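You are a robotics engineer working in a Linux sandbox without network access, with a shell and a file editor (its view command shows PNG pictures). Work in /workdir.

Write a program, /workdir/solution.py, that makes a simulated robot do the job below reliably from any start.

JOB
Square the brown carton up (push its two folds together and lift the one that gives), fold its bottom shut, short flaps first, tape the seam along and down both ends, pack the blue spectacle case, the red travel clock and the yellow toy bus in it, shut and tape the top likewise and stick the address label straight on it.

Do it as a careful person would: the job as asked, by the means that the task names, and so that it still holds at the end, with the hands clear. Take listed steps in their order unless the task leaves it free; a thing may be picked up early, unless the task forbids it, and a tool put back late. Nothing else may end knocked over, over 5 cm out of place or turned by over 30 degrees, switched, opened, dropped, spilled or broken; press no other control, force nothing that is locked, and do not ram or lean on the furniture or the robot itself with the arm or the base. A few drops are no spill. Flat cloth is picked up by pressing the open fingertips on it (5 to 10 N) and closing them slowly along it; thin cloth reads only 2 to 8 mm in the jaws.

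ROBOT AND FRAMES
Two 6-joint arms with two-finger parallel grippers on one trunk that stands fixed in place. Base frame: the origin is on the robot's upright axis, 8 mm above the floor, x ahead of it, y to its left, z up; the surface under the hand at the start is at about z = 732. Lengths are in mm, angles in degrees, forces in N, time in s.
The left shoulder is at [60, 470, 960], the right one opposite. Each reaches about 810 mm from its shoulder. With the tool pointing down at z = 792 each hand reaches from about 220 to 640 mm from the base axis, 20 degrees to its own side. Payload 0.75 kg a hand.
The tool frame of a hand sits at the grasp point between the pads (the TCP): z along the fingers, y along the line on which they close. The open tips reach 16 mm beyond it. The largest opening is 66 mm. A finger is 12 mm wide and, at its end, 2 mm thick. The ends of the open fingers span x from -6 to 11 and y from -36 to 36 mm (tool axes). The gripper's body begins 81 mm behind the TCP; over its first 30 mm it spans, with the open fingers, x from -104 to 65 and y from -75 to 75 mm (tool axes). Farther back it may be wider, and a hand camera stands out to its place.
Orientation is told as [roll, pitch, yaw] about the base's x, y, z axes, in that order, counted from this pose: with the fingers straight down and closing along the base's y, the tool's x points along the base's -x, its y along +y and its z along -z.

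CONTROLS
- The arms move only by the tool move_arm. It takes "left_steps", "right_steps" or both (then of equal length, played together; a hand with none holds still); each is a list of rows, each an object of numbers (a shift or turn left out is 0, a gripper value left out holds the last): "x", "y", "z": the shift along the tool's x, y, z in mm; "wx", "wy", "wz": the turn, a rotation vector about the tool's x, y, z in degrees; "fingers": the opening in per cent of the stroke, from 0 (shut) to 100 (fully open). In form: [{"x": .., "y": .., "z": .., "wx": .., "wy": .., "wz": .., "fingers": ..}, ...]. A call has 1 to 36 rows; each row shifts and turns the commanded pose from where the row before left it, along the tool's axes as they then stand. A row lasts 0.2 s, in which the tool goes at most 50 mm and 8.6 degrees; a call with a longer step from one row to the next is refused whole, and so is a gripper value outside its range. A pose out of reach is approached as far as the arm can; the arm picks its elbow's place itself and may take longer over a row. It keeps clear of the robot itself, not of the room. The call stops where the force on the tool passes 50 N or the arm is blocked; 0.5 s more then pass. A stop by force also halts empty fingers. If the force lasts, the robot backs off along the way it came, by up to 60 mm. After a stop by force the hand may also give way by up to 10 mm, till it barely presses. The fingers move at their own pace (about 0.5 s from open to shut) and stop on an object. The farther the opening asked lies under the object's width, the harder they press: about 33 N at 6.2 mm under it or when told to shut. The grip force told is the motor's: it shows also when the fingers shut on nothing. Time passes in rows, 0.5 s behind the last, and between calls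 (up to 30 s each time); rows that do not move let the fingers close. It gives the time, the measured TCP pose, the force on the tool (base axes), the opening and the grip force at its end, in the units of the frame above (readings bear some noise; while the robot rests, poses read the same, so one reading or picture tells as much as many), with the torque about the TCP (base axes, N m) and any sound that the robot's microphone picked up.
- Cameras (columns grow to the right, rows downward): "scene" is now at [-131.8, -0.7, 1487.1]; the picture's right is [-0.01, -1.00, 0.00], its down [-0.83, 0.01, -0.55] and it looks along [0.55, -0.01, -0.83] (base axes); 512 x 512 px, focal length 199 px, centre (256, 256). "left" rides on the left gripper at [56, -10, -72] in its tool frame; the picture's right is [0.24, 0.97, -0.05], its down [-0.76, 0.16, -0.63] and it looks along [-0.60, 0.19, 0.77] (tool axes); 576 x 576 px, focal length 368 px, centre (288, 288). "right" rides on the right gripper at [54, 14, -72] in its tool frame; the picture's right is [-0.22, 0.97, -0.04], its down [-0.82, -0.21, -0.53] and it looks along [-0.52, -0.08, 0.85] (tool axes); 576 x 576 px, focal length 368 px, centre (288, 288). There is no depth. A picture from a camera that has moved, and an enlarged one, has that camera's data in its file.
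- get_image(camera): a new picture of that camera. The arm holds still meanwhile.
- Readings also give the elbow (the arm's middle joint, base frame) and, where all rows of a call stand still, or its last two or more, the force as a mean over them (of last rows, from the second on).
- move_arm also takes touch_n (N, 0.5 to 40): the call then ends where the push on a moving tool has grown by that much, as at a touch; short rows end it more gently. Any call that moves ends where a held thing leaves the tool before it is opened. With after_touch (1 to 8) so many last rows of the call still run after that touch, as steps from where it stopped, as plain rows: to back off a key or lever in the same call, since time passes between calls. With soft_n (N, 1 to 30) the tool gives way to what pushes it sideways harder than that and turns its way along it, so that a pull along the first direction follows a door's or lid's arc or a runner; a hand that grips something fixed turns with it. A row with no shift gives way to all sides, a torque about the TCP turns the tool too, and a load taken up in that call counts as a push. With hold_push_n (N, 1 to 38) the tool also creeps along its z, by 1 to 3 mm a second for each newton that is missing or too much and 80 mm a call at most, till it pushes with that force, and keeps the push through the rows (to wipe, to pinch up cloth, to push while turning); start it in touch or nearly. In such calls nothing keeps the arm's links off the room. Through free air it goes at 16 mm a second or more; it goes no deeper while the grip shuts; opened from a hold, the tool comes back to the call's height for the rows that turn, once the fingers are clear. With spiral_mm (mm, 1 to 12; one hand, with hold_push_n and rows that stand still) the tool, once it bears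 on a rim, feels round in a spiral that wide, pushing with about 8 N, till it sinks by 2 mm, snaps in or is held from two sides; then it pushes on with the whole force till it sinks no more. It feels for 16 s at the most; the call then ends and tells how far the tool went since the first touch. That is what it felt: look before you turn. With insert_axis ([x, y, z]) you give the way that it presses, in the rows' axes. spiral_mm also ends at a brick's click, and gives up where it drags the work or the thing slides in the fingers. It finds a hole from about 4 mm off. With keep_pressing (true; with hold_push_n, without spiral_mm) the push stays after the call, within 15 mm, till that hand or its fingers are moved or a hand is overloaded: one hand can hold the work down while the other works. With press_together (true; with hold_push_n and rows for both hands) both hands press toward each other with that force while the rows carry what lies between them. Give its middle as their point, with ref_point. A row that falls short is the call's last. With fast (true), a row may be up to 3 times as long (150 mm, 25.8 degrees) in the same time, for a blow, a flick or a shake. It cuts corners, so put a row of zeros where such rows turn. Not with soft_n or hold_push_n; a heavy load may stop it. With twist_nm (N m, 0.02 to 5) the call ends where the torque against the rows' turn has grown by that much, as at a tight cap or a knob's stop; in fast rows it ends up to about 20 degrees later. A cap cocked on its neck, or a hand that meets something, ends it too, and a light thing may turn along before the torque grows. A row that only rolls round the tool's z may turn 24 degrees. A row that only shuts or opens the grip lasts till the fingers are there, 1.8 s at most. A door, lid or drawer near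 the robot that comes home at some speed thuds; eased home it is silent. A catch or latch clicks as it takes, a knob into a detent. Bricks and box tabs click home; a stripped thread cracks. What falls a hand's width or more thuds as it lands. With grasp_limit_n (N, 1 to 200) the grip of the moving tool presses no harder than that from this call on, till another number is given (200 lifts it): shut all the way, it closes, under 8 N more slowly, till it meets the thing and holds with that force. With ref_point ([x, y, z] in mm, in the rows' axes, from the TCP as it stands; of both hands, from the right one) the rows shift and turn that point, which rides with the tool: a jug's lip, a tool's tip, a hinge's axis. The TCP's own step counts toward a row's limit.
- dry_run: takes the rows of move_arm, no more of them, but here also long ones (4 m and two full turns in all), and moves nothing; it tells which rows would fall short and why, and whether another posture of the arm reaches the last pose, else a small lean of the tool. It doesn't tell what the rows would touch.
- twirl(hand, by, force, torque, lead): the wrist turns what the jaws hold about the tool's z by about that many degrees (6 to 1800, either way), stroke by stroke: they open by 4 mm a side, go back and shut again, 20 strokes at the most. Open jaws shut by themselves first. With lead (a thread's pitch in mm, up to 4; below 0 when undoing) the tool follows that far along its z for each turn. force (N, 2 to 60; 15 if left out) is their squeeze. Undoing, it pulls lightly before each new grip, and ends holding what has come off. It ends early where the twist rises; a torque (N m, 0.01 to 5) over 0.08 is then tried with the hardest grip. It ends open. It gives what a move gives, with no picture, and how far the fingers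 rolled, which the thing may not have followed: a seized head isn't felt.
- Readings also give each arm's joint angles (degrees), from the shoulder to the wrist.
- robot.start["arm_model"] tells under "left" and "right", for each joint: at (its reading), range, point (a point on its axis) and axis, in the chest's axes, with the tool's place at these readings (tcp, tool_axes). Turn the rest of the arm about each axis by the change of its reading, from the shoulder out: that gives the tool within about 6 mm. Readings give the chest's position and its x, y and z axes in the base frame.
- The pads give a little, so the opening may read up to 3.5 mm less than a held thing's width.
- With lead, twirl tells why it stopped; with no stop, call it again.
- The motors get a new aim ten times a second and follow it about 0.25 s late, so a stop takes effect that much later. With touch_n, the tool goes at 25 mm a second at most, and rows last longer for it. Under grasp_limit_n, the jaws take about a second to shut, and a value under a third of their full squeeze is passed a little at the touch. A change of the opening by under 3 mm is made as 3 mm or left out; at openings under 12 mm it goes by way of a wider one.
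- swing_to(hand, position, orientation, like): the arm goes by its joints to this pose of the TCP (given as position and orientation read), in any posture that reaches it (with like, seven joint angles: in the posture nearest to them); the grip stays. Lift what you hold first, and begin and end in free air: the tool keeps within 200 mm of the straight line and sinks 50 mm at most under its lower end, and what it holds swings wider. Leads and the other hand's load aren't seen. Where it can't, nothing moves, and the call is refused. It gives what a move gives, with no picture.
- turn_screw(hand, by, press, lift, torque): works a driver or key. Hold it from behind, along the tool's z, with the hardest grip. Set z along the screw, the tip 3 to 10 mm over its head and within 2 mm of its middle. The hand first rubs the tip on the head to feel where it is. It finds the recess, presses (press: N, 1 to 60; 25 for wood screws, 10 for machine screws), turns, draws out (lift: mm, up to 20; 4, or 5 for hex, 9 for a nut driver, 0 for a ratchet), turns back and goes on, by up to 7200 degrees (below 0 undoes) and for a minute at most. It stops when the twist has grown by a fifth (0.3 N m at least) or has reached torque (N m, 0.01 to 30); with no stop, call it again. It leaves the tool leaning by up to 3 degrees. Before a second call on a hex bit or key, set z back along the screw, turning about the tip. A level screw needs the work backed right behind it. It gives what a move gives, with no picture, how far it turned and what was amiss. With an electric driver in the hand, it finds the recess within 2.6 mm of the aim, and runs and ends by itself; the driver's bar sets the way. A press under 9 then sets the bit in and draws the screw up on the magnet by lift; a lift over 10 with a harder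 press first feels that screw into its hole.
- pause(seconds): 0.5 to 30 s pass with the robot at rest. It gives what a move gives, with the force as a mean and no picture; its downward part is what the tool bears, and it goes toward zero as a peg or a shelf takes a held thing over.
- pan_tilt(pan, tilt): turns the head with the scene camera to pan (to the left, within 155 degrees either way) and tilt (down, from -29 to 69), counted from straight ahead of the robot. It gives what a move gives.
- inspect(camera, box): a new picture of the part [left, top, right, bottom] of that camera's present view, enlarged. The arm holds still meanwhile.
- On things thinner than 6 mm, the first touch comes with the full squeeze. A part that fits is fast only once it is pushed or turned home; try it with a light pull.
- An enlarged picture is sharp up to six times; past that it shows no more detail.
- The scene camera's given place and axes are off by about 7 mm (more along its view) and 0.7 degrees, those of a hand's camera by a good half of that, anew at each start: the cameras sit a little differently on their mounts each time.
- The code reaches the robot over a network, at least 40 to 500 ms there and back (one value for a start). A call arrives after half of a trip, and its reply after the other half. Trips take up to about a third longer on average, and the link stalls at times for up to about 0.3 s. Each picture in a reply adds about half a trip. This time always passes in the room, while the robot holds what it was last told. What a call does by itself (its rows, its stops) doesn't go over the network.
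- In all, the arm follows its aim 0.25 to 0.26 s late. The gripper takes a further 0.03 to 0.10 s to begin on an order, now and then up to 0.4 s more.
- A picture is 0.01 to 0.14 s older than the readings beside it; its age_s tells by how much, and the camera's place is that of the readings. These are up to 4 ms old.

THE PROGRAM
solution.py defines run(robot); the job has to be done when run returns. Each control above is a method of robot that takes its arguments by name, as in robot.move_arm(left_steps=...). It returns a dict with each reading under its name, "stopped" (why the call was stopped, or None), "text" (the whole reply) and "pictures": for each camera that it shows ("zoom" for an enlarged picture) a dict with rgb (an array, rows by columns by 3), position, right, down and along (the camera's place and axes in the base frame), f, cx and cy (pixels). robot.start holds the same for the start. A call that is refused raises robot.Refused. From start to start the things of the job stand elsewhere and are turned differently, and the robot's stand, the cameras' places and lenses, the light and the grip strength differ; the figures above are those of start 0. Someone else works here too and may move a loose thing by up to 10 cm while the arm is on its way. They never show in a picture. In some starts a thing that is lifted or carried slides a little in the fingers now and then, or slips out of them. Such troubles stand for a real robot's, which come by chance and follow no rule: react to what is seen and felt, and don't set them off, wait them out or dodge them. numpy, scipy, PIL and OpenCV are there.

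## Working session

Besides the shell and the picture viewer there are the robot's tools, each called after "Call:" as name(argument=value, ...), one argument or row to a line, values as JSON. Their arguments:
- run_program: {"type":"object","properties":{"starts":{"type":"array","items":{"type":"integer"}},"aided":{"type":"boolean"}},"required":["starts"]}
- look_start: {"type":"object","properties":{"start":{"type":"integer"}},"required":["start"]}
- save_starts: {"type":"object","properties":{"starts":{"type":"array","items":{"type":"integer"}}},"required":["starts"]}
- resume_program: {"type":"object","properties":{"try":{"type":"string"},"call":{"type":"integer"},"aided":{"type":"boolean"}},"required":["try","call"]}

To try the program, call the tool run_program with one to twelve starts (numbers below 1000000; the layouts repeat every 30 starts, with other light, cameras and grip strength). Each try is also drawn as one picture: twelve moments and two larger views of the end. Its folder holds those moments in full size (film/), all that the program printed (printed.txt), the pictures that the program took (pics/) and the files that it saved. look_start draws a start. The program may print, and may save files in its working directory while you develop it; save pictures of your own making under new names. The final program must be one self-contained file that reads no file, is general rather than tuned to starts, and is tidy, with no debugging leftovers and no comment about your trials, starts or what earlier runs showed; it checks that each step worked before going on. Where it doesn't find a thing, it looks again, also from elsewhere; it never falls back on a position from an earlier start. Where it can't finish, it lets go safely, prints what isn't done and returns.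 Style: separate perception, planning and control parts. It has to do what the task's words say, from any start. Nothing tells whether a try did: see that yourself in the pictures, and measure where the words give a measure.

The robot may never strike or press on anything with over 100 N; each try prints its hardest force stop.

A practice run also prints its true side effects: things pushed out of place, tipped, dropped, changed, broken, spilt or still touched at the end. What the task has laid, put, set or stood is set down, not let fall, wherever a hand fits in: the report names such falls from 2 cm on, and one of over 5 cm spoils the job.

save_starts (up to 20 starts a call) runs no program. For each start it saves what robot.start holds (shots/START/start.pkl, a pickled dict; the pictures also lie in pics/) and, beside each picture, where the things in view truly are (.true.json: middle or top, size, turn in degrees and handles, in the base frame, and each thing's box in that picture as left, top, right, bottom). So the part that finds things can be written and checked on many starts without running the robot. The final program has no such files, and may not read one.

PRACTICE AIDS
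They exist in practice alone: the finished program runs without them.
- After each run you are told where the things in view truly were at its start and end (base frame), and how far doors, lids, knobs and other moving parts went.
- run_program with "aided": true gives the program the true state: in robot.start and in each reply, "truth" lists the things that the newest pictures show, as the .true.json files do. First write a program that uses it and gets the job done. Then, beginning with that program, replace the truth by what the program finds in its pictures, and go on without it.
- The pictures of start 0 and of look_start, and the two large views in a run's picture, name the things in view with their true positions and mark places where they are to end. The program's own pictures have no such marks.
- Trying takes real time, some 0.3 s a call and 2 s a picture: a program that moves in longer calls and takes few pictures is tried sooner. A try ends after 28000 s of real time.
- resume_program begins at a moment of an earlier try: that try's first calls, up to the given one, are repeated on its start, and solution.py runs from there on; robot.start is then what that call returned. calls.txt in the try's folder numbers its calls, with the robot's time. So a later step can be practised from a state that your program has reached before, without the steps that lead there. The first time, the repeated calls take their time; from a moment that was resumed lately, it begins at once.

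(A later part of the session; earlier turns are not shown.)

```bash
cd /workdir; for d in runs/147_*; do echo "== $d"; grep -E "KIND|DROPPED|PRINT|tip_gun|topple_gun|lay_gun|slide_gun|^== |advance" $d/log.txt | sed -E 's/PRINT Once more, since the tape gun had to be turned over./T/; s/PRINT Once more, since /!/; s/ +KIND ([0-9]).*/k\1/; s/#[0-9]+ ([a-z_]+) .*/\1/; s/== ([a-z0-9_]+) done.*/|/' | uniq | tr '\n' ' '; echo; done
```

```text
== runs/147_start167
| k0 DROPPED k2 T k2 tip_gun T k0 !the tape gun was not at its place. k0 | k0 DROPPED k2 T k2 tip_gun T k0 !the tape gun was not at its place. k0 | k0 DROPPED k2 T k2 tip_gun T k0 !the tape gun was not at its place. k0 | 
== runs/147_start208
| k0 DROPPED PRINT FAILED drop1 #97 Trouble('the tape gun is nowhere to be seen') 
== runs/147_start211
| k0 DROPPED PRINT FAILED drop1 #96 Trouble('the tape gun is nowhere to be seen') 
== runs/147_start212
| k0 DROPPED k4 !the right hand has missed or lost what it was to hold. PRINT FAILED drop1 #108 Trouble('the tape gun is nowhere to be seen') 
== runs/147_start213
| k0 DROPPED k0 !the tape gun was not at its place. k0 | k0 DROPPED k2 !the right hand has missed or lost what it was to hold. k2 T k2 tip_gun T k0 !the tape gun was not at its place. k0 | k0 DROPPED k0 !the tape gun was not at its place. k0 | 
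== runs/147_start214
| k0 DROPPED k2 T k2 tip_gun T k0 !the right hand has missed or lost what it was to hold. k0 !the right hand has missed or lost what it was to hold. k0 !the tape gun was not at its place. k0 | k0 DROPPED k1 T k0 !the tape gun is not where it was. k2 tip_gun T k0 !the tape gun was not at its place. k0 | k0 DROPPED k0 !the right hand has missed or lost what it was to hold. k0 !the tape gun was not at its place. k0 | 
== runs/147_start215
| k0 DROPPED k2 T k2 tip_gun T k0 !the tape gun was not at its place. k0 | k0 DROPPED k2 T k2 tip_gun T k0 !the tape gun was not at its place. k0 | k0 DROPPED k2 !the tape gun is not where it was. PRINT FAILED drop3 #217 Trouble('the tape gun is nowhere to be seen') 
== runs/147_start217
| k0 DROPPED k2 T k3 T k2 T k3 T k2 T k3 T k2 T k2 tip_gun T k2 tip_gun T k0 !the tape gun was not at its place. k0 | k0 DROPPED PRINT FAILED drop2 #258 Trouble('the tape gun is nowhere to be seen') 
== runs/147_start218
| k0 DROPPED PRINT FAILED drop1 #96 Trouble('the tape gun is nowhere to be seen') 
== runs/147_start220
| k0 DROPPED k0 advance !the tape gun was not at its place. k0 !the tape gun was not at its place. k0 | k0 DROPPED k2     return self.slide_gun()   File "solution.py", line 2919, in slide_gun PRINT FAILED drop2 #124 Trouble('the tape gun is out of reach') 
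```

```bash
cd /workdir && grep -n "lay_gun_aside" -B6 -A3 src/p_job.py src/q_job.py | cut -c1-150 | head -40; for s in 217 214; do echo "== $s"; sed -n '/DROPPED/,$p' runs/147_start$s/log.txt | grep -E "fits|found|KIND|PRINT|grasp|take_gun|heard|tip_gun" | sed -E 's/PRINT Once more, since //; s/move_arm  //; s/found tape gun//' | head -44 | cut -c1-90 | tr '\n' ';'; echo; done
```

```text
src/p_job.py-54-        for _ in range(14):
src/p_job.py-55-            carton = self.find_lying_carton()
src/p_job.py-56-            plan = plan_flat_place(self.scene)
src/p_job.py-57-            if plan.slack < 0.4 and not self.gun_is_out:
src/p_job.py-58-                better = plan_flat_place(self.scene.imagined(without=GUN))
src/p_job.py-59-                if better.slack > 1.5 * plan.slack:
src/p_job.py:60:                    self.lay_gun_aside(better.option[0].base.at((LENGTH + WIDTH) * EX))
src/p_job.py-61-                    continue
src/p_job.py-62-            place, in_the_way = plan.needed
src/p_job.py-63-            log('room', round(plan.slack, 2), f0([*(amid(place).p - amid(carton).p)[:2], place.base.yaw - carton.base.yaw]), *[k.name.
== 217
fits [None, None, np.float64(1.13), None, None]; ([485, -461, 819], -180, np.float64(1.13));   KIND 2 [466.0, -464.0, 789.0];fits [None, None, np.float64(1.18), None, None]; ([486, -461, 819], -180, np.float64(1.18));   KIND 2 [466.0, -464.0, 789.0];fits [None, None, np.float64(1.09), None, None]; ([485, -461, 819], -180, np.float64(1.09));   KIND 2 [466.0, -464.0, 789.0];#85 grasp R [542,-458,765] sf[-1,-1,0] F[0,0,4] w34;#86 take_gun R [543,-458,818] sf[-1,-1,-3] F[0,0,-6] w34;the tape gun had to be turned over.;fits [None, None, np.float64(1.15), np.float64(1.17), np.float64(0.89)]; ([566, -498, 796], -36, np.float64(1.17));   KIND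 3 None;#98 grasp R [513,-457,748] sf[0,0,0] F[0,-1,1] w30;#99 take_gun R [512,-457,799] sf[0,0,-1] F[2,0,-6] w30;the tape gun had to be turned over.;fits [None, None, np.float64(1.16), np.float64(0.9), None]; ([513, -556, 819], -60, np.float64(1.16));   KIND 2 [505.0, -568.0, 789.0];#112 grasp R [485,-509,765] sf[-1,1,0] F[0,0,1] w34;#113 take_gun R [486,-509,818] sf[-2,2,-3] F[0,0,-5] w34;the tape gun had to be turned over.;fits [None, None, np.float64(1.15), np.float64(1.15), np.float64(0.89)]; ([560, -494, 796], -36, np.float64(1.15));   KIND 3 None;#125 grasp R [508,-452,748] sf[-1,-2,0] F[0,0,1] w31;#126 take_gun R [510,-451,798] sf[-3,-2,0] F[1,0,-6] w30;the tape gun had to be turned over.;fits [None, None, np.float64(1.15), np.float64(0.9), None]; ([516, -553, 819], -60, np.float64(1.15));   KIND 2 [507.0, -565.0, 789.0];#140 grasp R [488,-504,766] sf[-2,-1,-1] F[0,0,1] w34;#141 take_gun R [489,-506,819] sf[-3,1,-4] F[0,0,-5] w34;the tape gun had to be turned over.;fits [None, None, np.float64(1.16), np.float64(1.16), np.float64(0.9)]; ([563, -500, 796], -36, np.float64(1.16));   KIND 3 None;#154 grasp R [510,-458,748] sf[0,-1,0] F[-1,-1,1] w30;#155 take_gun R [512,-458,798] sf[-2,-2,0] F[2,0,-6] w30;the tape gun had to be turned over.;fits [None, None, np.float64(1.13), np.float64(0.9), None]; ([513, -552, 819], -60, np.float64(1.13));
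== 214
fits [None, None, np.float64(0.94), None, None]; ([548, -313, 822], 145, np.float64(0.94));   KIND 2 None;fits [None, None, np.float64(1.07), np.float64(0.88), None]; ([548, -315, 822], 144, np.float64(1.07));   KIND 2 None;fits [None, None, np.float64(0.9), None, None]; ([547, -316, 822], 146, np.float64(0.9));   KIND 2 None;#83 grasp R [596,-348,763] sf[1,0,4] F[5,0,7] w34;#84 take_gun R [596,-347,820] sf[1,-2,-3] F[0,0,-4] w34;the tape gun had to be turned over.;fits [np.float64(0.86), None, np.float64(1.14), np.float64(0.88), None]; ([407, -519, 822], 37, np.float64(1.14));   KIND 2 [416.0, -514.0, 792.0];#100 grasp R [363,-555,770] sf[-1,-1,-2] F[1,0,4] w34;#101 take_gun R [363,-555,770] sf[-1,-1,-1] F[1,0,4] w34;#102 tip_gun R [379,-581,779] sf[3,1,2] F[-1,2,-2] w34;the tape gun had to be turned over.;fits [np.float64(1.13), None, None, None, None]; ([452, -617, 771], 41, np.float64(1.13));   KIND 0 [452.0, -622.0, 771.0];#112 grasp R [436,-658,758] sf[1,0,0] F[0,0,3] w22;#113 take_gun R [438,-660,810] sf[-1,2,-1] F[0,1,-6] w22;the right hand has missed or lost what it was to hold.;fits [np.float64(1.19), None, None, None, None]; ([470, -558, 771], 28, np.float64(1.19));   KIND 0 [470.0, -564.0, 771.0];fits [np.float64(1.2), np.float64(0.88), None, None, np.float64(0.86)]; ([470, -560, 771], 29, np.float64(1.2));   KIND 0 [470.0, -564.0, 771.0];fits [np.float64(1.13), None, None, None, None]; ([471, -559, 771], 29, np.float64(1.13));   KIND 0 [470.0, -564.0, 771.0];#126 grasp R [447,-597,758] sf[0,0,0] F[0,1,2] w22;#127 take_gun R [452,-599,814] sf[0,0,0] F[-1,-1,-1] w0;the right hand has missed or lost what it was to hold.;fits [np.float64(1.19), None, None, None, None]; ([471, -562, 771], 29, np.float64(1.19));   KIND 0 [471.0, -567.0, 771.0];#137 grasp R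 [448,-600,758] sf[-1,1,0] F[0,0,2] w22;#138 take_gun R [449,-600,809] sf[-1,1,-1] F[1,0,-6] w22;the tape gun was not at its place.;fits [np.float64(1.15), None, None, None, None];
```

```bash
cd /workdir && f=""; for s in 220 212 215; do f="$f $(ls runs/147_start$s/p*_look.png | tail -1)"; done; f="$f $(ls runs/147_start217/p*_look.png | sed -n '2,6p')"; python3 dev/mont.py 4 360 $f; tail -12 runs/147_start220/log.txt | head -3; grep -E "found|KIND" runs/147_start220/log.txt | tail -2
```

```text
    self.move_gun(plan_gun_rest(scene, grasps, kind, lambda moved: plan_tipping(scene, moved).slack)
    ~~~~~~~~~~~~~^^^^^^^^^^^^^^^^^^^^^^^^^^^^^^^^^^^^^^^^^^^^^^^^^^^^^^^^^^^^^^^^^^^^^^^^^^^^^^^^^^^
                  or plan_gun_rest(scene, grasps, gun.kind))
found tape gun ([477, 3, 825], 132, np.float64(0.92))
   KIND 2 None
```

View /workdir/tmp/m.png

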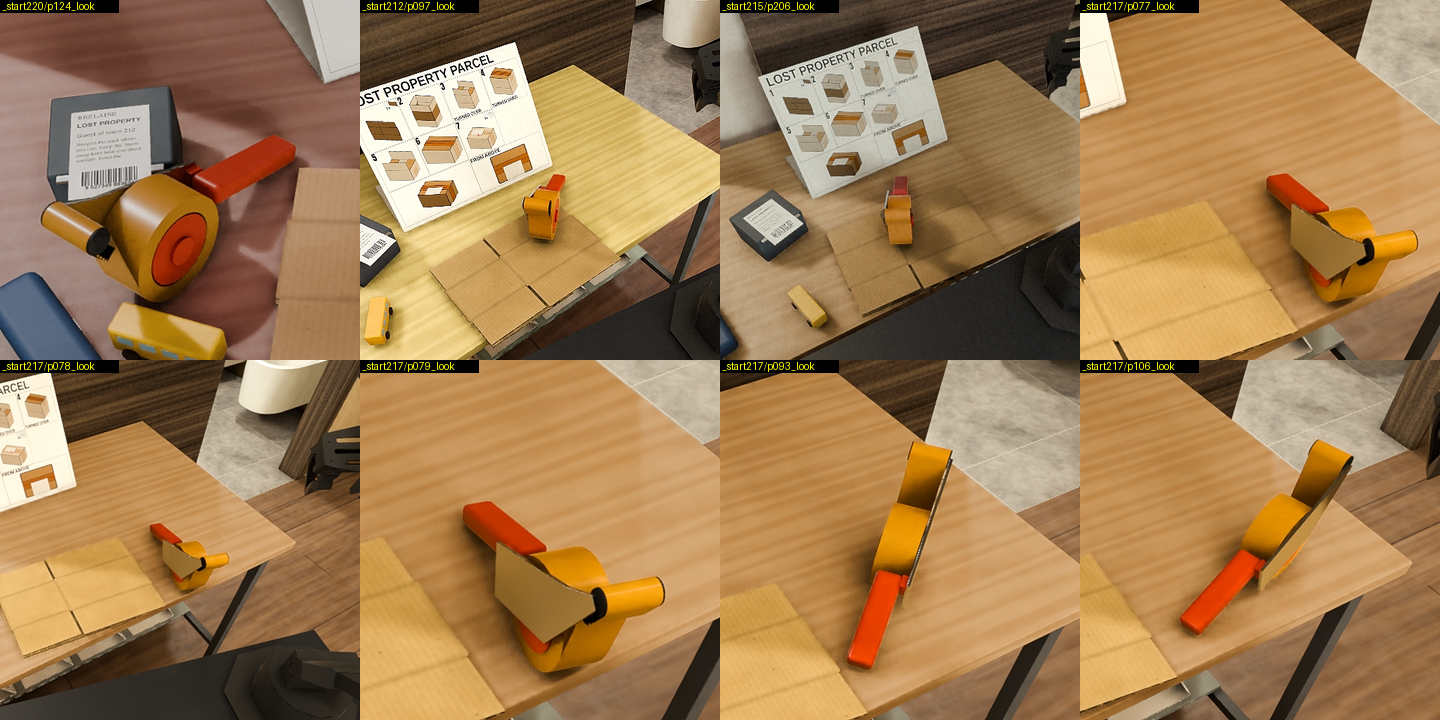

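```bash
cd /workdir && cat > tmp/e.py <<'EOF'
import sys; sys.path.insert(0,'/workdir/dev')
from sub import *
sub('e_','''    def seen_from(self, eye):
        facing = unit(self.rest.local(eye) - GUN_GRIP)[2]
        return self.face if facing > 0.2 else self.back if facing < -0.2 else self
''','''    def facing(self, eye):
        """How squarely its face is turned to a point. Near 0 it is seen edge on, and its sides look alike."""
        return unit(self.rest.local(eye) - GUN_GRIP)[2]

    def seen_from(self, eye):
        return self.face if self.facing(eye) > 0.2 else self.back if self.facing(eye) < -0.2 else self
''')
sub('e_','''GUNS_ON_EDGE = Gun(22, -90), Gun(5, 90), Gun(-47, -90)      # on two of its handle, its roll and its roller
GUN_TIPPED = Gun(8, -102)                                   # from its face so far that it comes to rest on its roll
''','''GUN_ON_ROLL = Gun(22, -90)                                  # as it comes to rest after most falls
GUNS_ON_EDGE = GUN_ON_ROLL, Gun(5, 90), Gun(-47, -90)       # on two of its handle, its roll and its roller
GUN_TIPPED = Gun(8, -102)                                   # from its face so far that it comes to rest on its roll
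''')
sub('g_','''        thing = max(filter(None, found), key=lambda each: each.score, default=None)''',
'''        thing = max(filter(None, found), key=lambda each: each.score + 0.04 * (each.kind is GUN_ON_ROLL), default=None)''')
sub('l_','''        yield scene.edge_distance(gun.pose.at(points)).min() / 30
''','''        yield abs(kind.facing(gun.pose.local(EYE))) / 0.1 - 1.5
        yield scene.edge_distance(gun.pose.at(points)).min() / 30
''')
EOF
python3 tmp/e.py; cat > tmp/x.py <<'EOF'

_find_in=Scene.find_in
def _find_in2(s,p,kind,*a):
    t=_find_in(s,p,kind,*a)
    if t and kind is GUN: log('   KIND',(FLAT_GUNS+GUNS_ON_EDGE).index(t.kind), s.view.__self__.robot.fresh.get('red tape gun',{}).get('centre'))
    return t
Scene.find_in=_find_in2
_next_row=Arm.next_row; FUSE=[None]
def _next_row2(s,*a):
    row=_next_row(s,*a)
    if s.side=='right' and FUSE[0] is not None and s.load is not NO_LOAD:
        FUSE[0]-=1
        if FUSE[0]<=0: row['fingers']=100.0; FUSE[0]=None; log('DROPPED',f0(s.aim.at(s.load.centre)))
    return row
Arm.next_row=_next_row2
def _drop(self,k):
    rng=np.random.default_rng(int(self.scene.table*1000)+k)
    FUSE[0]=int(rng.integers(12,75))
    self.wield_gun()
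    self.put_gun_back()
    FUSE[0]=None
    self.look_over(self.scene.carton)
for k in range(1,6): setattr(Job,f'drop{k}',lambda s,k=k:_drop(s,k))
EOF
python3 build.py get_ready,square_up,stand_up,shut_bottom,tape_bottom,drop1,drop2,drop3 tmp/x.py; cd dev; OMP_NUM_THREADS=1 timeout 300 python3 tip.py | cut -c1-150
```

```text
[385, -86, 730] -28.199999999999996
roll [f0 g26 m2.9]/1s [f0 g15 m2.9]/1s [f0 g27 m2.9]/1s [f1 g27 m2.9]/1s [f1 g23 m2.9]/1s [f1 g15 m2.9]/1s [f0 g14 m2.9]/1s [f0 g21 m2.9]/1s [f0 g27 m
roller 0.4/0s [f0 g18 m0.7]/0s [f0 g18 m0.7]/0s [f0 g18 m0.7]/0s [f0 g16 m0.7]/0s [f0 g9 m0.6]/1s [f0 g10 m0.7]/0s [f0 g15 m0.7]/0s [f1 g16 m0.7]/0s [
nose [f0 g40 m4.7]/3s 2.6/0s 1.4/0s [f0 g42 m4.7]/3s [f1 g38 m4.7]/3s [f1 g18 m5.3]/3s [f0 g30 m4.7]/3s 0.1/0s 2.7/0s [f0 g34 m5.5]/3s [f0 g24 m4.7]/3
face [f0 g22 m0.9]/1s [f0 g33 m0.9]/1s [f0 g33 m0.9]/1s [f0 g33 m0.9]/1s [f0 g30 m0.7]/1s [f0 g18 m0.9]/1s [f0 g15 m0.9]/1s [f0 g22 m0.9]/1s [f0 g33 m
```

Call:
run_program(
  starts=[312,313,314,315,316,317,318,319,320,321,322,323],
  aided=true,
)

```text
start 312: the program ran to its end; ended at 59 s after 29 calls; force stops 0; side effects: none; picture: runs/148_start312/film.png
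truly, at the start (base frame, mm): brown carton middle [365.0, -114.0, 743.0], turned -84.0 degrees; blue spectacle case middle [412.0, 321.0, 761.0], turned 117.0 degrees; brown carton inside top [320.0, -119.0, 815.0], turned -84.0 degrees; red travel clock middle [386.0, 110.0, 754.0], turned 55.0 degrees; yellow toy bus middle [562.0, 364.0, 762.0], turned -8.0 degrees; address label middle [594.0, 112.0, 817.0], turned -130.0 degrees; brown carton left wall middle [361.0, -79.0, 750.0], turned to 2.0 degrees (shut 90.0, open 0.0); brown carton left bottom flap middle [279.0, -88.0, 750.0], turned to 0.0 degrees (shut 90.0, open 0.0); brown carton front bottom flap middle [279.0, -124.0, 743.0], turned to 0.0 degrees (shut 90.0, open 0.0); brown carton left top flap middle [443.0, -70.0, 750.0], turned to 0.0 degrees (shut 90.0, open 0.0); brown carton front top flap middle [450.0, -104.0, 743.0], turned to 0.0 degrees (shut 90.0, open 0.0); brown carton back wall middle [380.0, -253.0, 752.0], turned to 178.0 degrees (shut 90.0, open 0.0); brown carton back bottom flap middle [295.0, -263.0, 752.0], turned to 0.0 degrees (shut 90.0, open 0.0); brown carton back top flap middle [466.0, -243.0, 752.0], turned to 0.0 degrees (shut 90.0, open 0.0); label feeder middle [614.0, 96.0, 779.0], turned -130.0 degrees; red tape gun middle [479.0, -459.0, 770.0], turned 8.0 degrees
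truly, at the end (base frame, mm): brown carton middle [365.0, -114.0, 743.0], turned -84.0 degrees; blue spectacle case middle [412.0, 321.0, 761.0], turned 117.0 degrees; brown carton inside top [320.0, -119.0, 815.0], turned -84.0 degrees; red travel clock middle [386.0, 110.0, 754.0], turned 55.0 degrees; yellow toy bus middle [562.0, 364.0, 762.0], turned -8.0 degrees; address label middle [594.0, 112.0, 817.0], turned -130.0 degrees; red tape gun middle [479.0, -459.0, 770.0], turned 8.0 degrees
truly, parts that move: brown carton left wall turns from 90 (shut) to 0 (open) degrees: 2 at the start, 2 to 2 on the way, 2 at the end; brown carton left bottom flap turns from 90 (shut) to 0 (open) degrees: 0 at the start, 0 to 0 on the way, 0 at the end; brown carton front bottom flap turns from 90 (shut) to 0 (open) degrees: 0 at the start, 0 to 0 on the way, 0 at the end; brown carton left top flap turns from 90 (shut) to 0 (open) degrees: 0 at the start, 0 to 0 on the way, 0 at the end; brown carton front top flap turns from 90 (shut) to 0 (open) degrees: 0 at the start, 0 to 0 on the way, 0 at the end; brown carton back wall turns from 90 (shut) to 0 (open) degrees: 178 at the start, 178 to 178 on the way, 178 at the end; brown carton back bottom flap turns from 90 (shut) to 0 (open) degrees: 0 at the start, 0 to 0 on the way, 0 at the end; brown carton back top flap turns from 90 (shut) to 0 (open) degrees: 0 at the start, 0 to 0 on the way, 0 at the end
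FAILED get_ready #29 Trouble('the carton is nowhere to be seen')

start 313: the program ran to its end; ended at 1001 s after 365 calls; force stops 0; side effects: none; picture: runs/148_start313/film.png
truly, at the start (base frame, mm): brown carton middle [376.0, -240.0, 739.0], turned -104.0 degrees; blue spectacle case middle [331.0, 192.0, 756.0], turned 91.0 degrees; brown carton inside top [332.0, -229.0, 810.0], turned -104.0 degrees; red travel clock middle [484.0, 195.0, 751.0], turned 91.0 degrees; yellow toy bus middle [365.0, 4.0, 757.0], turned 13.0 degrees; address label middle [488.0, 54.0, 812.0], turned -88.0 degrees; label feeder middle [514.0, 55.0, 774.0], turned -88.0 degrees; brown carton left wall middle [384.0, -206.0, 745.0], turned to 2.0 degrees (shut 90.0, open 0.0); brown carton left bottom flap middle [304.0, -186.0, 745.0], turned to 0.0 degrees (shut 90.0, open 0.0); brown carton front bottom flap middle [292.0, -219.0, 739.0], turned to 0.0 degrees (shut 90.0, open 0.0); brown carton left top flap middle [464.0, -227.0, 745.0], turned to 0.0 degrees (shut 90.0, open 0.0); brown carton front top flap middle [459.0, -262.0, 739.0], turned to 0.0 degrees (shut 90.0, open 0.0); brown carton back wall middle [341.0, -376.0, 747.0], turned to 178.0 degrees (shut 90.0, open 0.0); brown carton back bottom flap middle [257.0, -354.0, 747.0], turned to 0.0 degrees (shut 90.0, open 0.0); brown carton back top flap middle [425.0, -397.0, 747.0], turned to 0.0 degrees (shut 90.0, open 0.0)
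truly, at the end (base frame, mm): brown carton middle [319.0, -153.0, 858.0], turned -37.0 degrees; blue spectacle case middle [397.0, 264.0, 756.0], turned 88.0 degrees; brown carton inside top [362.0, -96.0, 903.0], turned -37.0 degrees; red travel clock middle [484.0, 195.0, 751.0], turned 91.0 degrees; yellow toy bus middle [306.0, 304.0, 757.0], turned 63.0 degrees; address label middle [488.0, 54.0, 812.0], turned -88.0 degrees; red tape gun middle [457.0, -613.0, 766.0], turned 21.0 degrees
truly, parts that move: brown carton left wall turns from 90 (shut) to 0 (open) degrees: 2 at the start, 2 to 135 on the way, 87.8 at the end; brown carton left bottom flap turns from 90 (shut) to 0 (open) degrees: 0 at the start, 0 to 167.5 on the way, 90.3 at the end; brown carton front bottom flap turns from 90 (shut) to 0 (open) degrees: 0 at the start, 0 to 90.4 on the way, 90.3 at the end; brown carton left top flap turns from 90 (shut) to 0 (open) degrees: 0 at the start, 0 to 0 on the way, 0 at the end; brown carton front top flap turns from 90 (shut) to 0 (open) degrees: 0 at the start, -1.2 to 3.5 on the way, 1.1 at the end; brown carton back wall turns from 90 (shut) to 0 (open) degrees: 178 at the start, 45 to 178 on the way, 92.2 at the end; brown carton back bottom flap turns from 90 (shut) to 0 (open) degrees: 0 at the start, -17.2 to 90.4 on the way, 90.3 at the end; brown carton back top flap turns from 90 (shut) to 0 (open) degrees: 0 at the start, -1.7 to 13.3 on the way, 1.5 at the end
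Once more, since the right hand has missed or lost what it was to hold.
Once more, since the tape gun was not at its place.
Once more, since the right hand has missed or lost what it was to hold.
Once more, since the tape gun was not at its place.
Once more, since the right hand has missed or lost what it was to hold.

start 314: the program ran to its end; ended at 1354 s after 589 calls; force stops 0; side effects: none; picture: runs/148_start314/film.png
truly, at the start (base frame, mm): brown carton middle [376.0, -65.0, 737.0], turned -77.0 degrees; blue spectacle case middle [428.0, 314.0, 752.0], turned 45.0 degrees; brown carton inside top [333.0, -75.0, 809.0], turned -77.0 degrees; red travel clock middle [516.0, 237.0, 749.0], turned -53.0 degrees; yellow toy bus middle [358.0, 113.0, 755.0], turned -154.0 degrees; address label middle [542.0, 90.0, 810.0], turned -83.0 degrees; label feeder middle [568.0, 93.0, 773.0], turned -83.0 degrees; brown carton left bottom flap middle [288.0, -49.0, 743.0], turned to 0.0 degrees (shut 90.0, open 0.0); brown carton front bottom flap middle [292.0, -84.0, 737.0], turned to 0.0 degrees (shut 90.0, open 0.0); brown carton left wall middle [369.0, -31.0, 743.0], turned to 2.0 degrees (shut 90.0, open 0.0); brown carton back bottom flap middle [323.0, -221.0, 746.0], turned to 0.0 degrees (shut 90.0, open 0.0); brown carton back wall middle [407.0, -202.0, 746.0], turned to 178.0 degrees (shut 90.0, open 0.0); brown carton left top flap middle [449.0, -13.0, 743.0], turned to 0.0 degrees (shut 90.0, open 0.0); brown carton front top flap middle [461.0, -46.0, 737.0], turned to 0.0 degrees (shut 90.0, open 0.0); brown carton back top flap middle [491.0, -183.0, 746.0], turned to 0.0 degrees (shut 90.0, open 0.0)
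truly, at the end (base frame, mm): brown carton middle [348.0, -138.0, 857.0], turned -22.0 degrees; blue spectacle case middle [428.0, 314.0, 752.0], turned 45.0 degrees; brown carton inside top [374.0, -72.0, 901.0], turned -22.0 degrees; red travel clock middle [516.0, 237.0, 749.0], turned -53.0 degrees; yellow toy bus middle [349.0, 360.0, 755.0], turned -129.0 degrees; address label middle [542.0, 90.0, 810.0], turned -83.0 degrees
truly, parts that move: brown carton left bottom flap turns from 90 (shut) to 0 (open) degrees: 0 at the start, 0 to 163.3 on the way, 89.9 at the end; brown carton front bottom flap turns from 90 (shut) to 0 (open) degrees: 0 at the start, 0 to 90.4 on the way, 90.2 at the end; brown carton left wall turns from 90 (shut) to 0 (open) degrees: 2 at the start, 2 to 135 on the way, 87.4 at the end; brown carton back bottom flap turns from 90 (shut) to 0 (open) degrees: 0 at the start, -16.6 to 90.4 on the way, 89.5 at the end; brown carton back wall turns from 90 (shut) to 0 (open) degrees: 178 at the start, 45 to 178 on the way, 92.6 at the end; brown carton left top flap turns from 90 (shut) to 0 (open) degrees: 0 at the start, 0 to 0 on the way, -0 at the end; brown carton front top flap turns from 90 (shut) to 0 (open) degrees: 0 at the start, -0.3 to 1.2 on the way, 0.7 at the end; brown carton back top flap turns from 90 (shut) to 0 (open) degrees: 0 at the start, -1.7 to 12.9 on the way, 1.1 at the end
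Once more, since a short flap did not go in.
Once more, since the right hand has missed or lost what it was to hold.
Once more, since the tape gun was not at its place.
Once more, since the right hand has missed or lost what it was to hold.
Once more, since the tape gun had to be turned over.
Once more, since the tape gun had to be turned over.
Once more, since the tape gun had to be turned over.
Once more, since the tape gun had to be turned over.
Once more, since the right hand has missed or lost what it was to hold.
Once more, since the tape gun was not at its place.
Once more, since the tape gun was not at its place.
Once more, since the tape gun was not at its place.
Once more, since the tape gun was not at its place.
Once more, since the tape gun was not at its place.
Once more, since the tape gun was not at its place.
Once more, since the tape gun was not at its place.
Once more, since the tape gun was not at its place.
Once more, since the tape gun was not at its place.

start 315: the program ran to its end; ended at 308 s after 145 calls; force stops 0; side effects: none; picture: runs/148_start315/film.png
truly, at the start (base frame, mm): blue spectacle case middle [322.0, -76.0, 764.0], turned -120.0 degrees; brown carton inside top [233.0, -404.0, 820.0], turned -111.0 degrees; red travel clock middle [584.0, 41.0, 761.0], turned -32.0 degrees; yellow toy bus middle [463.0, -9.0, 766.0], turned 85.0 degrees; address label middle [534.0, -173.0, 822.0], turned -110.0 degrees; brown carton left top flap middle [364.0, -416.0, 755.0], turned to 0.0 degrees (shut 90.0, open 0.0); brown carton front top flap middle [356.0, -451.0, 748.0], turned to 0.0 degrees (shut 90.0, open 0.0); brown carton left wall middle [287.0, -387.0, 755.0], turned to 2.0 degrees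 (shut 90.0, open 0.0); brown carton back top flap middle [306.0, -581.0, 757.0], turned to 0.0 degrees (shut 90.0, open 0.0); brown carton back wall middle [225.0, -551.0, 757.0], turned to 178.0 degrees (shut 90.0, open 0.0); brown carton left bottom flap middle [210.0, -358.0, 755.0], turned to 0.0 degrees (shut 90.0, open 0.0); red tape gun middle [280.0, -753.0, 776.0], turned -47.0 degrees; parcel leaflet middle [680.0, -509.0, 879.0], turned -102.0 degrees; label feeder middle [559.0, -182.0, 784.0], turned -110.0 degrees
truly, at the end (base frame, mm): blue spectacle case middle [387.0, 174.0, 764.0], turned 164.0 degrees; brown carton inside top [132.0, -332.0, 820.0], turned -74.0 degrees; red travel clock middle [584.0, 41.0, 761.0], turned -32.0 degrees; yellow toy bus middle [463.0, -9.0, 766.0], turned 85.0 degrees; address label middle [534.0, -173.0, 822.0], turned -110.0 degrees; brown carton right wall middle [223.0, -488.0, 751.0], turned to 2.0 degrees (shut 90.0, open 0.0); brown carton back wall middle [213.0, -454.0, 757.0], turned to 178.0 degrees (shut 90.0, open 0.0); brown carton back top flap middle [296.0, -431.0, 757.0], turned to 0.0 degrees (shut 90.0, open 0.0); red tape gun middle [280.0, -753.0, 776.0], turned -47.0 degrees; brown carton front top flap middle [258.0, -296.0, 748.0], turned to 0.0 degrees (shut 90.0, open 0.0); brown carton left wall middle [166.0, -286.0, 755.0], turned to 2.0 degrees (shut 90.0, open 0.0); brown carton left top flap middle [245.0, -264.0, 755.0], turned to 0.2 degrees (shut 90.0, open 0.0); parcel leaflet middle [680.0, -509.0, 879.0], turned -102.0 degrees
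truly, parts that move: brown carton left top flap turns from 90 (shut) to 0 (open) degrees: 0 at the start, 0 to 0.2 on the way, 0.2 at the end; brown carton front top flap turns from 90 (shut) to 0 (open) degrees: 0 at the start, 0 to 0 on the way, 0 at the end; brown carton left wall turns from 90 (shut) to 0 (open) degrees: 2 at the start, 2 to 2 on the way, 2 at the end; brown carton back top flap turns from 90 (shut) to 0 (open) degrees: 0 at the start, 0 to 0 on the way, 0 at the end; brown carton back wall turns from 90 (shut) to 0 (open) degrees: 178 at the start, 178 to 178 on the way, 178 at the end; brown carton left bottom flap turns from 90 (shut) to 0 (open) degrees: 0 at the start, 0 to 0 on the way, 0 at the end; brown carton front bottom flap turns from 90 (shut) to 0 (open) degrees: 0 at the start, 0 to 0 on the way, 0 at the end; brown carton right wall turns from 90 (shut) to 0 (open) degrees: 2 at the start, 2 to 2 on the way, 2 at the end
FAILED square_up #145 Cramped('there is no room for the hands')

start 316: the program ran to its end; ended at 1564 s after 688 calls; force stops 0; side effects: none; picture: runs/148_start316/film.png
truly, at the start (base frame, mm): brown carton middle [495.0, -108.0, 737.0], turned -108.0 degrees; blue spectacle case middle [420.0, 277.0, 755.0], turned 136.0 degrees; brown carton inside top [452.0, -94.0, 809.0], turned -108.0 degrees; red travel clock middle [675.0, 154.0, 748.0], turned -87.0 degrees; yellow toy bus middle [395.0, 106.0, 757.0], turned 22.0 degrees; address label middle [541.0, 84.0, 811.0], turned -94.0 degrees; brown carton back bottom flap middle [368.0, -213.0, 746.0], turned to 0.0 degrees (shut 90.0, open 0.0); brown carton back wall middle [450.0, -240.0, 746.0], turned to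 178.0 degrees (shut 90.0, open 0.0); brown carton front bottom flap middle [413.0, -80.0, 737.0], turned to 0.0 degrees (shut 90.0, open 0.0); brown carton left bottom flap middle [428.0, -48.0, 744.0], turned to 0.0 degrees (shut 90.0, open 0.0); brown carton left wall middle [506.0, -74.0, 744.0], turned to 2.0 degrees (shut 90.0, open 0.0); brown carton back top flap middle [532.0, -268.0, 746.0], turned to 0.0 degrees (shut 90.0, open 0.0); brown carton front top flap middle [577.0, -135.0, 737.0], turned to 0.0 degrees (shut 90.0, open 0.0); brown carton left top flap middle [584.0, -101.0, 744.0], turned to 0.0 degrees (shut 90.0, open 0.0); label feeder middle [567.0, 82.0, 773.0], turned -94.0 degrees; red tape gun middle [478.0, -525.0, 765.0], turned -1.0 degrees
truly, at the end (base frame, mm): brown carton middle [351.0, -160.0, 857.0], turned -26.0 degrees; blue spectacle case middle [420.0, 277.0, 755.0], turned 136.0 degrees; brown carton inside top [383.0, -96.0, 902.0], turned -26.0 degrees; red travel clock middle [355.0, 202.0, 748.0], turned -8.0 degrees; yellow toy bus middle [481.0, 350.0, 757.0], turned -52.0 degrees; address label middle [541.0, 84.0, 811.0], turned -94.0 degrees; red tape gun middle [729.0, -329.0, 765.0], turned 103.0 degrees; brown carton right wall middle [481.0, -145.0, 857.0], turned to 87.3 degrees (shut 90.0, open 0.0); brown carton right bottom flap middle [450.0, -127.0, 904.0], turned to 90.0 degrees (shut 90.0, open 0.0); brown carton front top flap middle [351.0, -160.0, 771.0], turned to 0.7 degrees (shut 90.0, open 0.0); brown carton front bottom flap middle [367.0, -128.0, 908.0], turned to 90.2 degrees (shut 90.0, open 0.0); parcel leaflet middle [878.0, -238.0, 868.0], turned -86.0 degrees; brown carton back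 bottom flap middle [404.0, -66.0, 908.0], turned to 90.3 degrees (shut 90.0, open 0.0); brown carton left bottom flap middle [321.0, -67.0, 904.0], turned to 90.0 degrees (shut 90.0, open 0.0); brown carton left top flap middle [290.0, -50.0, 775.0], turned to 0.0 degrees (shut 90.0, open 0.0); brown carton left wall middle [290.0, -50.0, 857.0], turned to 87.3 degrees (shut 90.0, open 0.0)
truly, parts that move: brown carton back bottom flap turns from 90 (shut) to 0 (open) degrees: 0 at the start, -17.2 to 90.4 on the way, 90.3 at the end; brown carton back wall turns from 90 (shut) to 0 (open) degrees: 178 at the start, 45 to 178 on the way, 92.7 at the end; brown carton front bottom flap turns from 90 (shut) to 0 (open) degrees: 0 at the start, 0 to 90.3 on the way, 90.2 at the end; brown carton left bottom flap turns from 90 (shut) to 0 (open) degrees: 0 at the start, 0 to 161.1 on the way, 90 at the end; brown carton left wall turns from 90 (shut) to 0 (open) degrees: 2 at the start, 2 to 135 on the way, 87.3 at the end; brown carton back top flap turns from 90 (shut) to 0 (open) degrees: 0 at the start, -0.9 to 3.7 on the way, 1.5 at the end; brown carton front top flap turns from 90 (shut) to 0 (open) degrees: 0 at the start, -1.5 to 3.1 on the way, 0.7 at the end; brown carton left top flap turns from 90 (shut) to 0 (open) degrees: 0 at the start, 0 to 0 on the way, 0 at the end
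Once more, since the travel clock had to be pulled nearer.
Once more, since the right hand has missed or lost what it was to hold.
Once more, since the tape gun had to be turned over.
Once more, since the tape gun had to be turned over.
Once more, since the tape gun was not at its place.
Once more, since the right hand has missed or lost what it was to hold.
Once more, since the tape gun was not at its place.
Once more, since the right hand has missed or lost what it was to hold.
Once more, since the tape gun had to be laid ready.
Once more, since the tape gun had to be laid ready.
Once more, since the tape gun had to be laid ready.
Once more, since the tape gun had to be laid ready.
Once more, since the tape gun had to be laid ready.
Once more, since the tape gun had to be laid ready.
Once more, since the tape gun had to be laid ready.
Once more, since the tape gun had to be laid ready.
Once more, since the tape gun had to be laid ready.
Once more, since the tape gun had to be laid ready.
FAILED drop3 #688 Trouble('the tape gun had to be laid ready')

start 317: the program ran to its end; ended at 1457 s after 558 calls; force stops 0; side effects: none; picture: runs/148_start317/film.png
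truly, at the start (base frame, mm): blue spectacle case middle [341.0, 110.0, 768.0], turned -87.0 degrees; brown carton inside top [349.0, -83.0, 823.0], turned -99.0 degrees; red travel clock middle [490.0, 281.0, 763.0], turned -161.0 degrees; yellow toy bus middle [320.0, 335.0, 768.0], turned -118.0 degrees; address label middle [551.0, 56.0, 824.0], turned -58.0 degrees; brown carton left bottom flap middle [316.0, -43.0, 757.0], turned to 0.0 degrees (shut 90.0, open 0.0); brown carton front bottom flap middle [307.0, -77.0, 751.0], turned to 0.0 degrees (shut 90.0, open 0.0); brown carton left wall middle [398.0, -55.0, 757.0], turned to 2.0 degrees (shut 90.0, open 0.0); label feeder middle [573.0, 69.0, 787.0], turned -58.0 degrees; brown carton back bottom flap middle [287.0, -215.0, 760.0], turned to 0.0 degrees (shut 90.0, open 0.0); brown carton back wall middle [372.0, -228.0, 760.0], turned to 178.0 degrees (shut 90.0, open 0.0); brown carton left top flap middle [479.0, -67.0, 757.0], turned to 0.0 degrees (shut 90.0, open 0.0); brown carton front top flap middle [478.0, -103.0, 751.0], turned to 0.0 degrees (shut 90.0, open 0.0); brown carton back top flap middle [457.0, -241.0, 760.0], turned to 0.0 degrees (shut 90.0, open 0.0)
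truly, at the end (base frame, mm): brown carton middle [311.0, -132.0, 871.0], turned -45.0 degrees; blue spectacle case middle [402.0, 328.0, 768.0], turned -113.0 degrees; brown carton inside top [362.0, -81.0, 915.0], turned -45.0 degrees; red travel clock middle [490.0, 281.0, 763.0], turned -161.0 degrees; yellow toy bus middle [320.0, 335.0, 768.0], turned -118.0 degrees; address label middle [551.0, 56.0, 824.0], turned -58.0 degrees; red tape gun middle [424.0, -486.0, 778.0], turned 42.0 degrees
truly, parts that move: brown carton left bottom flap turns from 90 (shut) to 0 (open) degrees: 0 at the start, 0 to 162.2 on the way, 91 at the end; brown carton front bottom flap turns from 90 (shut) to 0 (open) degrees: 0 at the start, -2.7 to 91.4 on the way, 90.3 at the end; brown carton left wall turns from 90 (shut) to 0 (open) degrees: 2 at the start, 2 to 135 on the way, 87.2 at the end; brown carton back bottom flap turns from 90 (shut) to 0 (open) degrees: 0 at the start, -10.7 to 91.4 on the way, 90.4 at the end; brown carton back wall turns from 90 (shut) to 0 (open) degrees: 178 at the start, 45 to 178 on the way, 92.8 at the end; brown carton left top flap turns from 90 (shut) to 0 (open) degrees: 0 at the start, 0 to 0 on the way, 0 at the end; brown carton front top flap turns from 90 (shut) to 0 (open) degrees: 0 at the start, -1.9 to 3.5 on the way, 1.4 at the end; brown carton back top flap turns from 90 (shut) to 0 (open) degrees: 0 at the start, -1.2 to 8.3 on the way, 1.3 at the end
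Once more, since the right hand has missed or lost what it was to hold.
Once more, since the tape gun had to be turned over.
Once more, since the tape gun had to be turned over.
Once more, since the right hand has missed or lost what it was to hold.
Once more, since the tape gun had to be turned over.
Once more, since the tape gun had to be turned over.
Once more, since the right hand has missed or lost what it was to hold.
Once more, since the tape gun had to be turned over.
Once more, since the right hand has missed or lost what it was to hold.
Once more, since the right hand has missed or lost what it was to hold.
Once more, since the tape gun had to be turned over.
Once more, since the tape gun had to be turned over.
Once more, since the tape gun had to be turned over.
Once more, since the right hand has missed or lost what it was to hold.
Once more, since the tape gun was not at its place.
Once more, since the tape gun was not at its place.

start 318: the program ran to its end; ended at 1042 s after 410 calls; force stops 0; side effects: none; picture: runs/148_start318/film.png
truly, at the start (base frame, mm): brown carton middle [395.0, -230.0, 745.0], turned -96.0 degrees; blue spectacle case middle [391.0, 228.0, 761.0], turned 56.0 degrees; brown carton inside top [351.0, -225.0, 817.0], turned -96.0 degrees; red travel clock middle [580.0, 145.0, 757.0], turned -39.0 degrees; yellow toy bus middle [367.0, 90.0, 763.0], turned 152.0 degrees; address label middle [501.0, -50.0, 819.0], turned -60.0 degrees; brown carton back wall middle [381.0, -369.0, 754.0], turned to 178.0 degrees (shut 90.0, open 0.0); brown carton left wall middle [399.0, -195.0, 752.0], turned to 2.0 degrees (shut 90.0, open 0.0); brown carton back top flap middle [467.0, -378.0, 754.0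], turned to 0.0 degrees (shut 90.0, open 0.0); brown carton front top flap middle [481.0, -239.0, 745.0], turned to 0.0 degrees (shut 90.0, open 0.0); brown carton left top flap middle [481.0, -203.0, 752.0], turned to 0.0 degrees (shut 90.0, open 0.0); brown carton back bottom flap middle [295.0, -360.0, 754.0], turned to 0.0 degrees (shut 90.0, open 0.0); brown carton front bottom flap middle [310.0, -221.0, 745.0], turned to 0.0 degrees (shut 90.0, open 0.0); brown carton left bottom flap middle [317.0, -186.0, 752.0], turned to 0.0 degrees (shut 90.0, open 0.0); parcel leaflet middle [700.0, -357.0, 876.0], turned -105.0 degrees; label feeder middle [523.0, -37.0, 781.0], turned -60.0 degrees
truly, at the end (base frame, mm): brown carton middle [307.0, -169.0, 865.0], turned -55.0 degrees; blue spectacle case middle [391.0, 228.0, 761.0], turned 56.0 degrees; brown carton inside top [366.0, -128.0, 910.0], turned -55.0 degrees; red travel clock middle [580.0, 145.0, 757.0], turned -39.0 degrees; yellow toy bus middle [367.0, 90.0, 763.0], turned 152.0 degrees; address label middle [501.0, -50.0, 819.0], turned -60.0 degrees; red tape gun middle [359.0, -605.0, 773.0], turned -33.0 degrees; brown carton right bottom flap middle [409.0, -188.0, 912.0], turned to 90.0 degrees (shut 90.0, open 0.0); brown carton right wall middle [429.0, -219.0, 865.0], turned to 87.2 degrees (shut 90.0, open 0.0); brown carton front bottom flap middle [336.0, -149.0, 916.0], turned to 90.3 degrees (shut 90.0, open 0.0)
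truly, parts that move: brown carton back wall turns from 90 (shut) to 0 (open) degrees: 178 at the start, 45 to 178 on the way, 92.8 at the end; brown carton left wall turns from 90 (shut) to 0 (open) degrees: 2 at the start, 2 to 135 on the way, 87.2 at the end; brown carton back top flap turns from 90 (shut) to 0 (open) degrees: 0 at the start, -1.3 to 2.4 on the way, 1.7 at the end; brown carton front top flap turns from 90 (shut) to 0 (open) degrees: 0 at the start, -0.4 to 2.6 on the way, 0.8 at the end; brown carton left top flap turns from 90 (shut) to 0 (open) degrees: 0 at the start, 0 to 0 on the way, -0 at the end; brown carton back bottom flap turns from 90 (shut) to 0 (open) degrees: 0 at the start, -15.4 to 90.4 on the way, 90.3 at the end; brown carton front bottom flap turns from 90 (shut) to 0 (open) degrees: 0 at the start, 0 to 90.4 on the way, 90.3 at the end; brown carton left bottom flap turns from 90 (shut) to 0 (open) degrees: 0 at the start, 0 to 161.7 on the way, 90 at the end
Once more, since the tape gun had to be laid ready.
Once more, since the tape gun was not at its place.
Once more, since the right hand has missed or lost what it was to hold.
Once more, since the tape gun was not at its place.
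Once more, since the tape gun had to be laid ready.
Once more, since the tape gun was not at its place.
Once more, since the tape gun had to be laid ready.
Once more, since the tape gun was not at its place.

start 319: the program ran to its end; ended at 1014 s after 378 calls; force stops 0; side effects: none; picture: runs/148_start319/film.png
truly, at the start (base frame, mm): brown carton middle [449.0, -111.0, 748.0], turned -78.0 degrees; blue spectacle case middle [367.0, 166.0, 765.0], turned 22.0 degrees; brown carton inside top [406.0, -120.0, 820.0], turned -78.0 degrees; red travel clock middle [464.0, 278.0, 760.0], turned 83.0 degrees; yellow toy bus middle [402.0, 73.0, 768.0], turned -54.0 degrees; address label middle [536.0, 114.0, 822.0], turned -85.0 degrees; brown carton left bottom flap middle [361.0, -94.0, 755.0], turned to 0.0 degrees (shut 90.0, open 0.0); brown carton front bottom flap middle [365.0, -129.0, 748.0], turned to 0.0 degrees (shut 90.0, open 0.0); brown carton left wall middle [442.0, -77.0, 755.0], turned to 2.0 degrees (shut 90.0, open 0.0); brown carton back bottom flap middle [395.0, -266.0, 757.0], turned to 0.0 degrees (shut 90.0, open 0.0); brown carton back wall middle [479.0, -248.0, 757.0], turned to 178.0 degrees (shut 90.0, open 0.0); brown carton left top flap middle [522.0, -59.0, 755.0], turned to 0.0 degrees (shut 90.0, open 0.0); brown carton front top flap middle [533.0, -92.0, 748.0], turned to 0.0 degrees (shut 90.0, open 0.0); brown carton back top flap middle [564.0, -229.0, 757.0], turned to 0.0 degrees (shut 90.0, open 0.0); label feeder middle [562.0, 117.0, 784.0], turned -85.0 degrees
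truly, at the end (base frame, mm): brown carton middle [344.0, -160.0, 868.0], turned -41.0 degrees; blue spectacle case middle [367.0, 166.0, 765.0], turned 22.0 degrees; brown carton inside top [391.0, -106.0, 913.0], turned -41.0 degrees; red travel clock middle [464.0, 278.0, 760.0], turned 83.0 degrees; yellow toy bus middle [351.0, 330.0, 768.0], turned -79.0 degrees; address label middle [536.0, 114.0, 822.0], turned -85.0 degrees; red tape gun middle [518.0, -500.0, 776.0], turned 21.0 degrees
truly, parts that move: brown carton left bottom flap turns from 90 (shut) to 0 (open) degrees: 0 at the start, 0 to 164 on the way, 91.8 at the end; brown carton front bottom flap turns from 90 (shut) to 0 (open) degrees: 0 at the start, 0 to 90.5 on the way, 90.2 at the end; brown carton left wall turns from 90 (shut) to 0 (open) degrees: 2 at the start, 2 to 135 on the way, 87.9 at the end; brown carton back bottom flap turns from 90 (shut) to 0 (open) degrees: 0 at the start, -12.8 to 90.5 on the way, 90.3 at the end; brown carton back wall turns from 90 (shut) to 0 (open) degrees: 178 at the start, 45 to 178 on the way, 92.1 at the end; brown carton left top flap turns from 90 (shut) to 0 (open) degrees: 0 at the start, 0 to 0 on the way, -0 at the end; brown carton front top flap turns from 90 (shut) to 0 (open) degrees: 0 at the start, -1.1 to 3.8 on the way, 0.9 at the end; brown carton back top flap turns from 90 (shut) to 0 (open) degrees: 0 at the start, -0.3 to 3.1 on the way, 1.6 at the end
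Once more, since the right hand has missed or lost what it was to hold.
Once more, since the tape gun had to be turned over.
Once more, since the tape gun had to be turned over.
Once more, since the tape gun was not at its place.
Once more, since the right hand has missed or lost what it was to hold.
Once more, since the tape gun had to be turned over.
Once more, since the tape gun had to be turned over.
Once more, since the tape gun was not at its place.
Once more, since the right hand has missed or lost what it was to hold.
Once more, since the tape gun had to be laid ready.

start 320: the program ran to its end; ended at 1021 s after 384 calls; force stops 0; side effects: none; picture: runs/148_start320/film.png
truly, at the start (base frame, mm): brown carton middle [463.0, -174.0, 749.0], turned -72.0 degrees; blue spectacle case middle [442.0, 22.0, 764.0], turned -80.0 degrees; brown carton inside top [421.0, -189.0, 821.0], turned -72.0 degrees; red travel clock middle [424.0, 174.0, 759.0], turned -30.0 degrees; yellow toy bus middle [630.0, 321.0, 766.0], turned -26.0 degrees; address label middle [596.0, 77.0, 822.0], turned -83.0 degrees; brown carton left bottom flap middle [374.0, -167.0, 755.0], turned to 0.0 degrees (shut 90.0, open 0.0); brown carton front bottom flap middle [381.0, -201.0, 749.0], turned to 0.0 degrees (shut 90.0, open 0.0); brown carton left wall middle [452.0, -141.0, 755.0], turned to 2.0 degrees (shut 90.0, open 0.0); brown carton left top flap middle [530.0, -115.0, 755.0], turned to 0.0 degrees (shut 90.0, open 0.0); brown carton back bottom flap middle [425.0, -334.0, 757.0], turned to 0.0 degrees (shut 90.0, open 0.0); label feeder middle [621.0, 81.0, 784.0], turned -83.0 degrees; brown carton front top flap middle [545.0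, -147.0, 749.0], turned to 0.0 degrees (shut 90.0, open 0.0); brown carton back wall middle [507.0, -307.0, 757.0], turned to 178.0 degrees (shut 90.0, open 0.0); brown carton back top flap middle [589.0, -280.0, 757.0], turned to 0.0 degrees (shut 90.0, open 0.0)
truly, at the end (base frame, mm): brown carton middle [316.0, -127.0, 868.0], turned -35.0 degrees; blue spectacle case middle [385.0, 323.0, 764.0], turned -81.0 degrees; brown carton inside top [357.0, -68.0, 913.0], turned -35.0 degrees; red travel clock middle [424.0, 174.0, 759.0], turned -30.0 degrees; yellow toy bus middle [630.0, 321.0, 766.0], turned -26.0 degrees; address label middle [596.0, 77.0, 822.0], turned -83.0 degrees
truly, parts that move: brown carton left bottom flap turns from 90 (shut) to 0 (open) degrees: 0 at the start, 0 to 164.4 on the way, 90.1 at the end; brown carton front bottom flap turns from 90 (shut) to 0 (open) degrees: 0 at the start, 0 to 90.4 on the way, 90.2 at the end; brown carton left wall turns from 90 (shut) to 0 (open) degrees: 2 at the start, 2 to 135 on the way, 87.7 at the end; brown carton left top flap turns from 90 (shut) to 0 (open) degrees: 0 at the start, 0 to 0.1 on the way, 0.1 at the end; brown carton back bottom flap turns from 90 (shut) to 0 (open) degrees: 0 at the start, -16 to 90.4 on the way, 90.3 at the end; brown carton front top flap turns from 90 (shut) to 0 (open) degrees: 0 at the start, -1.3 to 2.1 on the way, 0.8 at the end; brown carton back wall turns from 90 (shut) to 0 (open) degrees: 178 at the start, 45 to 178 on the way, 92.3 at the end; brown carton back top flap turns from 90 (shut) to 0 (open) degrees: 0 at the start, -0.5 to 2.9 on the way, 1.2 at the end
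Once more, since the right hand has missed or lost what it was to hold.
Once more, since the tape gun had to be turned over.
Once more, since the tape gun had to be turned over.
Once more, since the tape gun had to be turned over.
Once more, since the tape gun had to be turned over.
Once more, since the tape gun had to be turned over.
Once more, since the tape gun was not at its place.
Once more, since the right hand has missed or lost what it was to hold.
Once more, since the tape gun had to be turned over.
Once more, since the right hand has missed or lost what it was to hold.
Once more, since the tape gun was not at its place.

start 321: the program ran to its end; ended at 1405 s after 534 calls; force stops 0; side effects: none; picture: runs/148_start321/film.png
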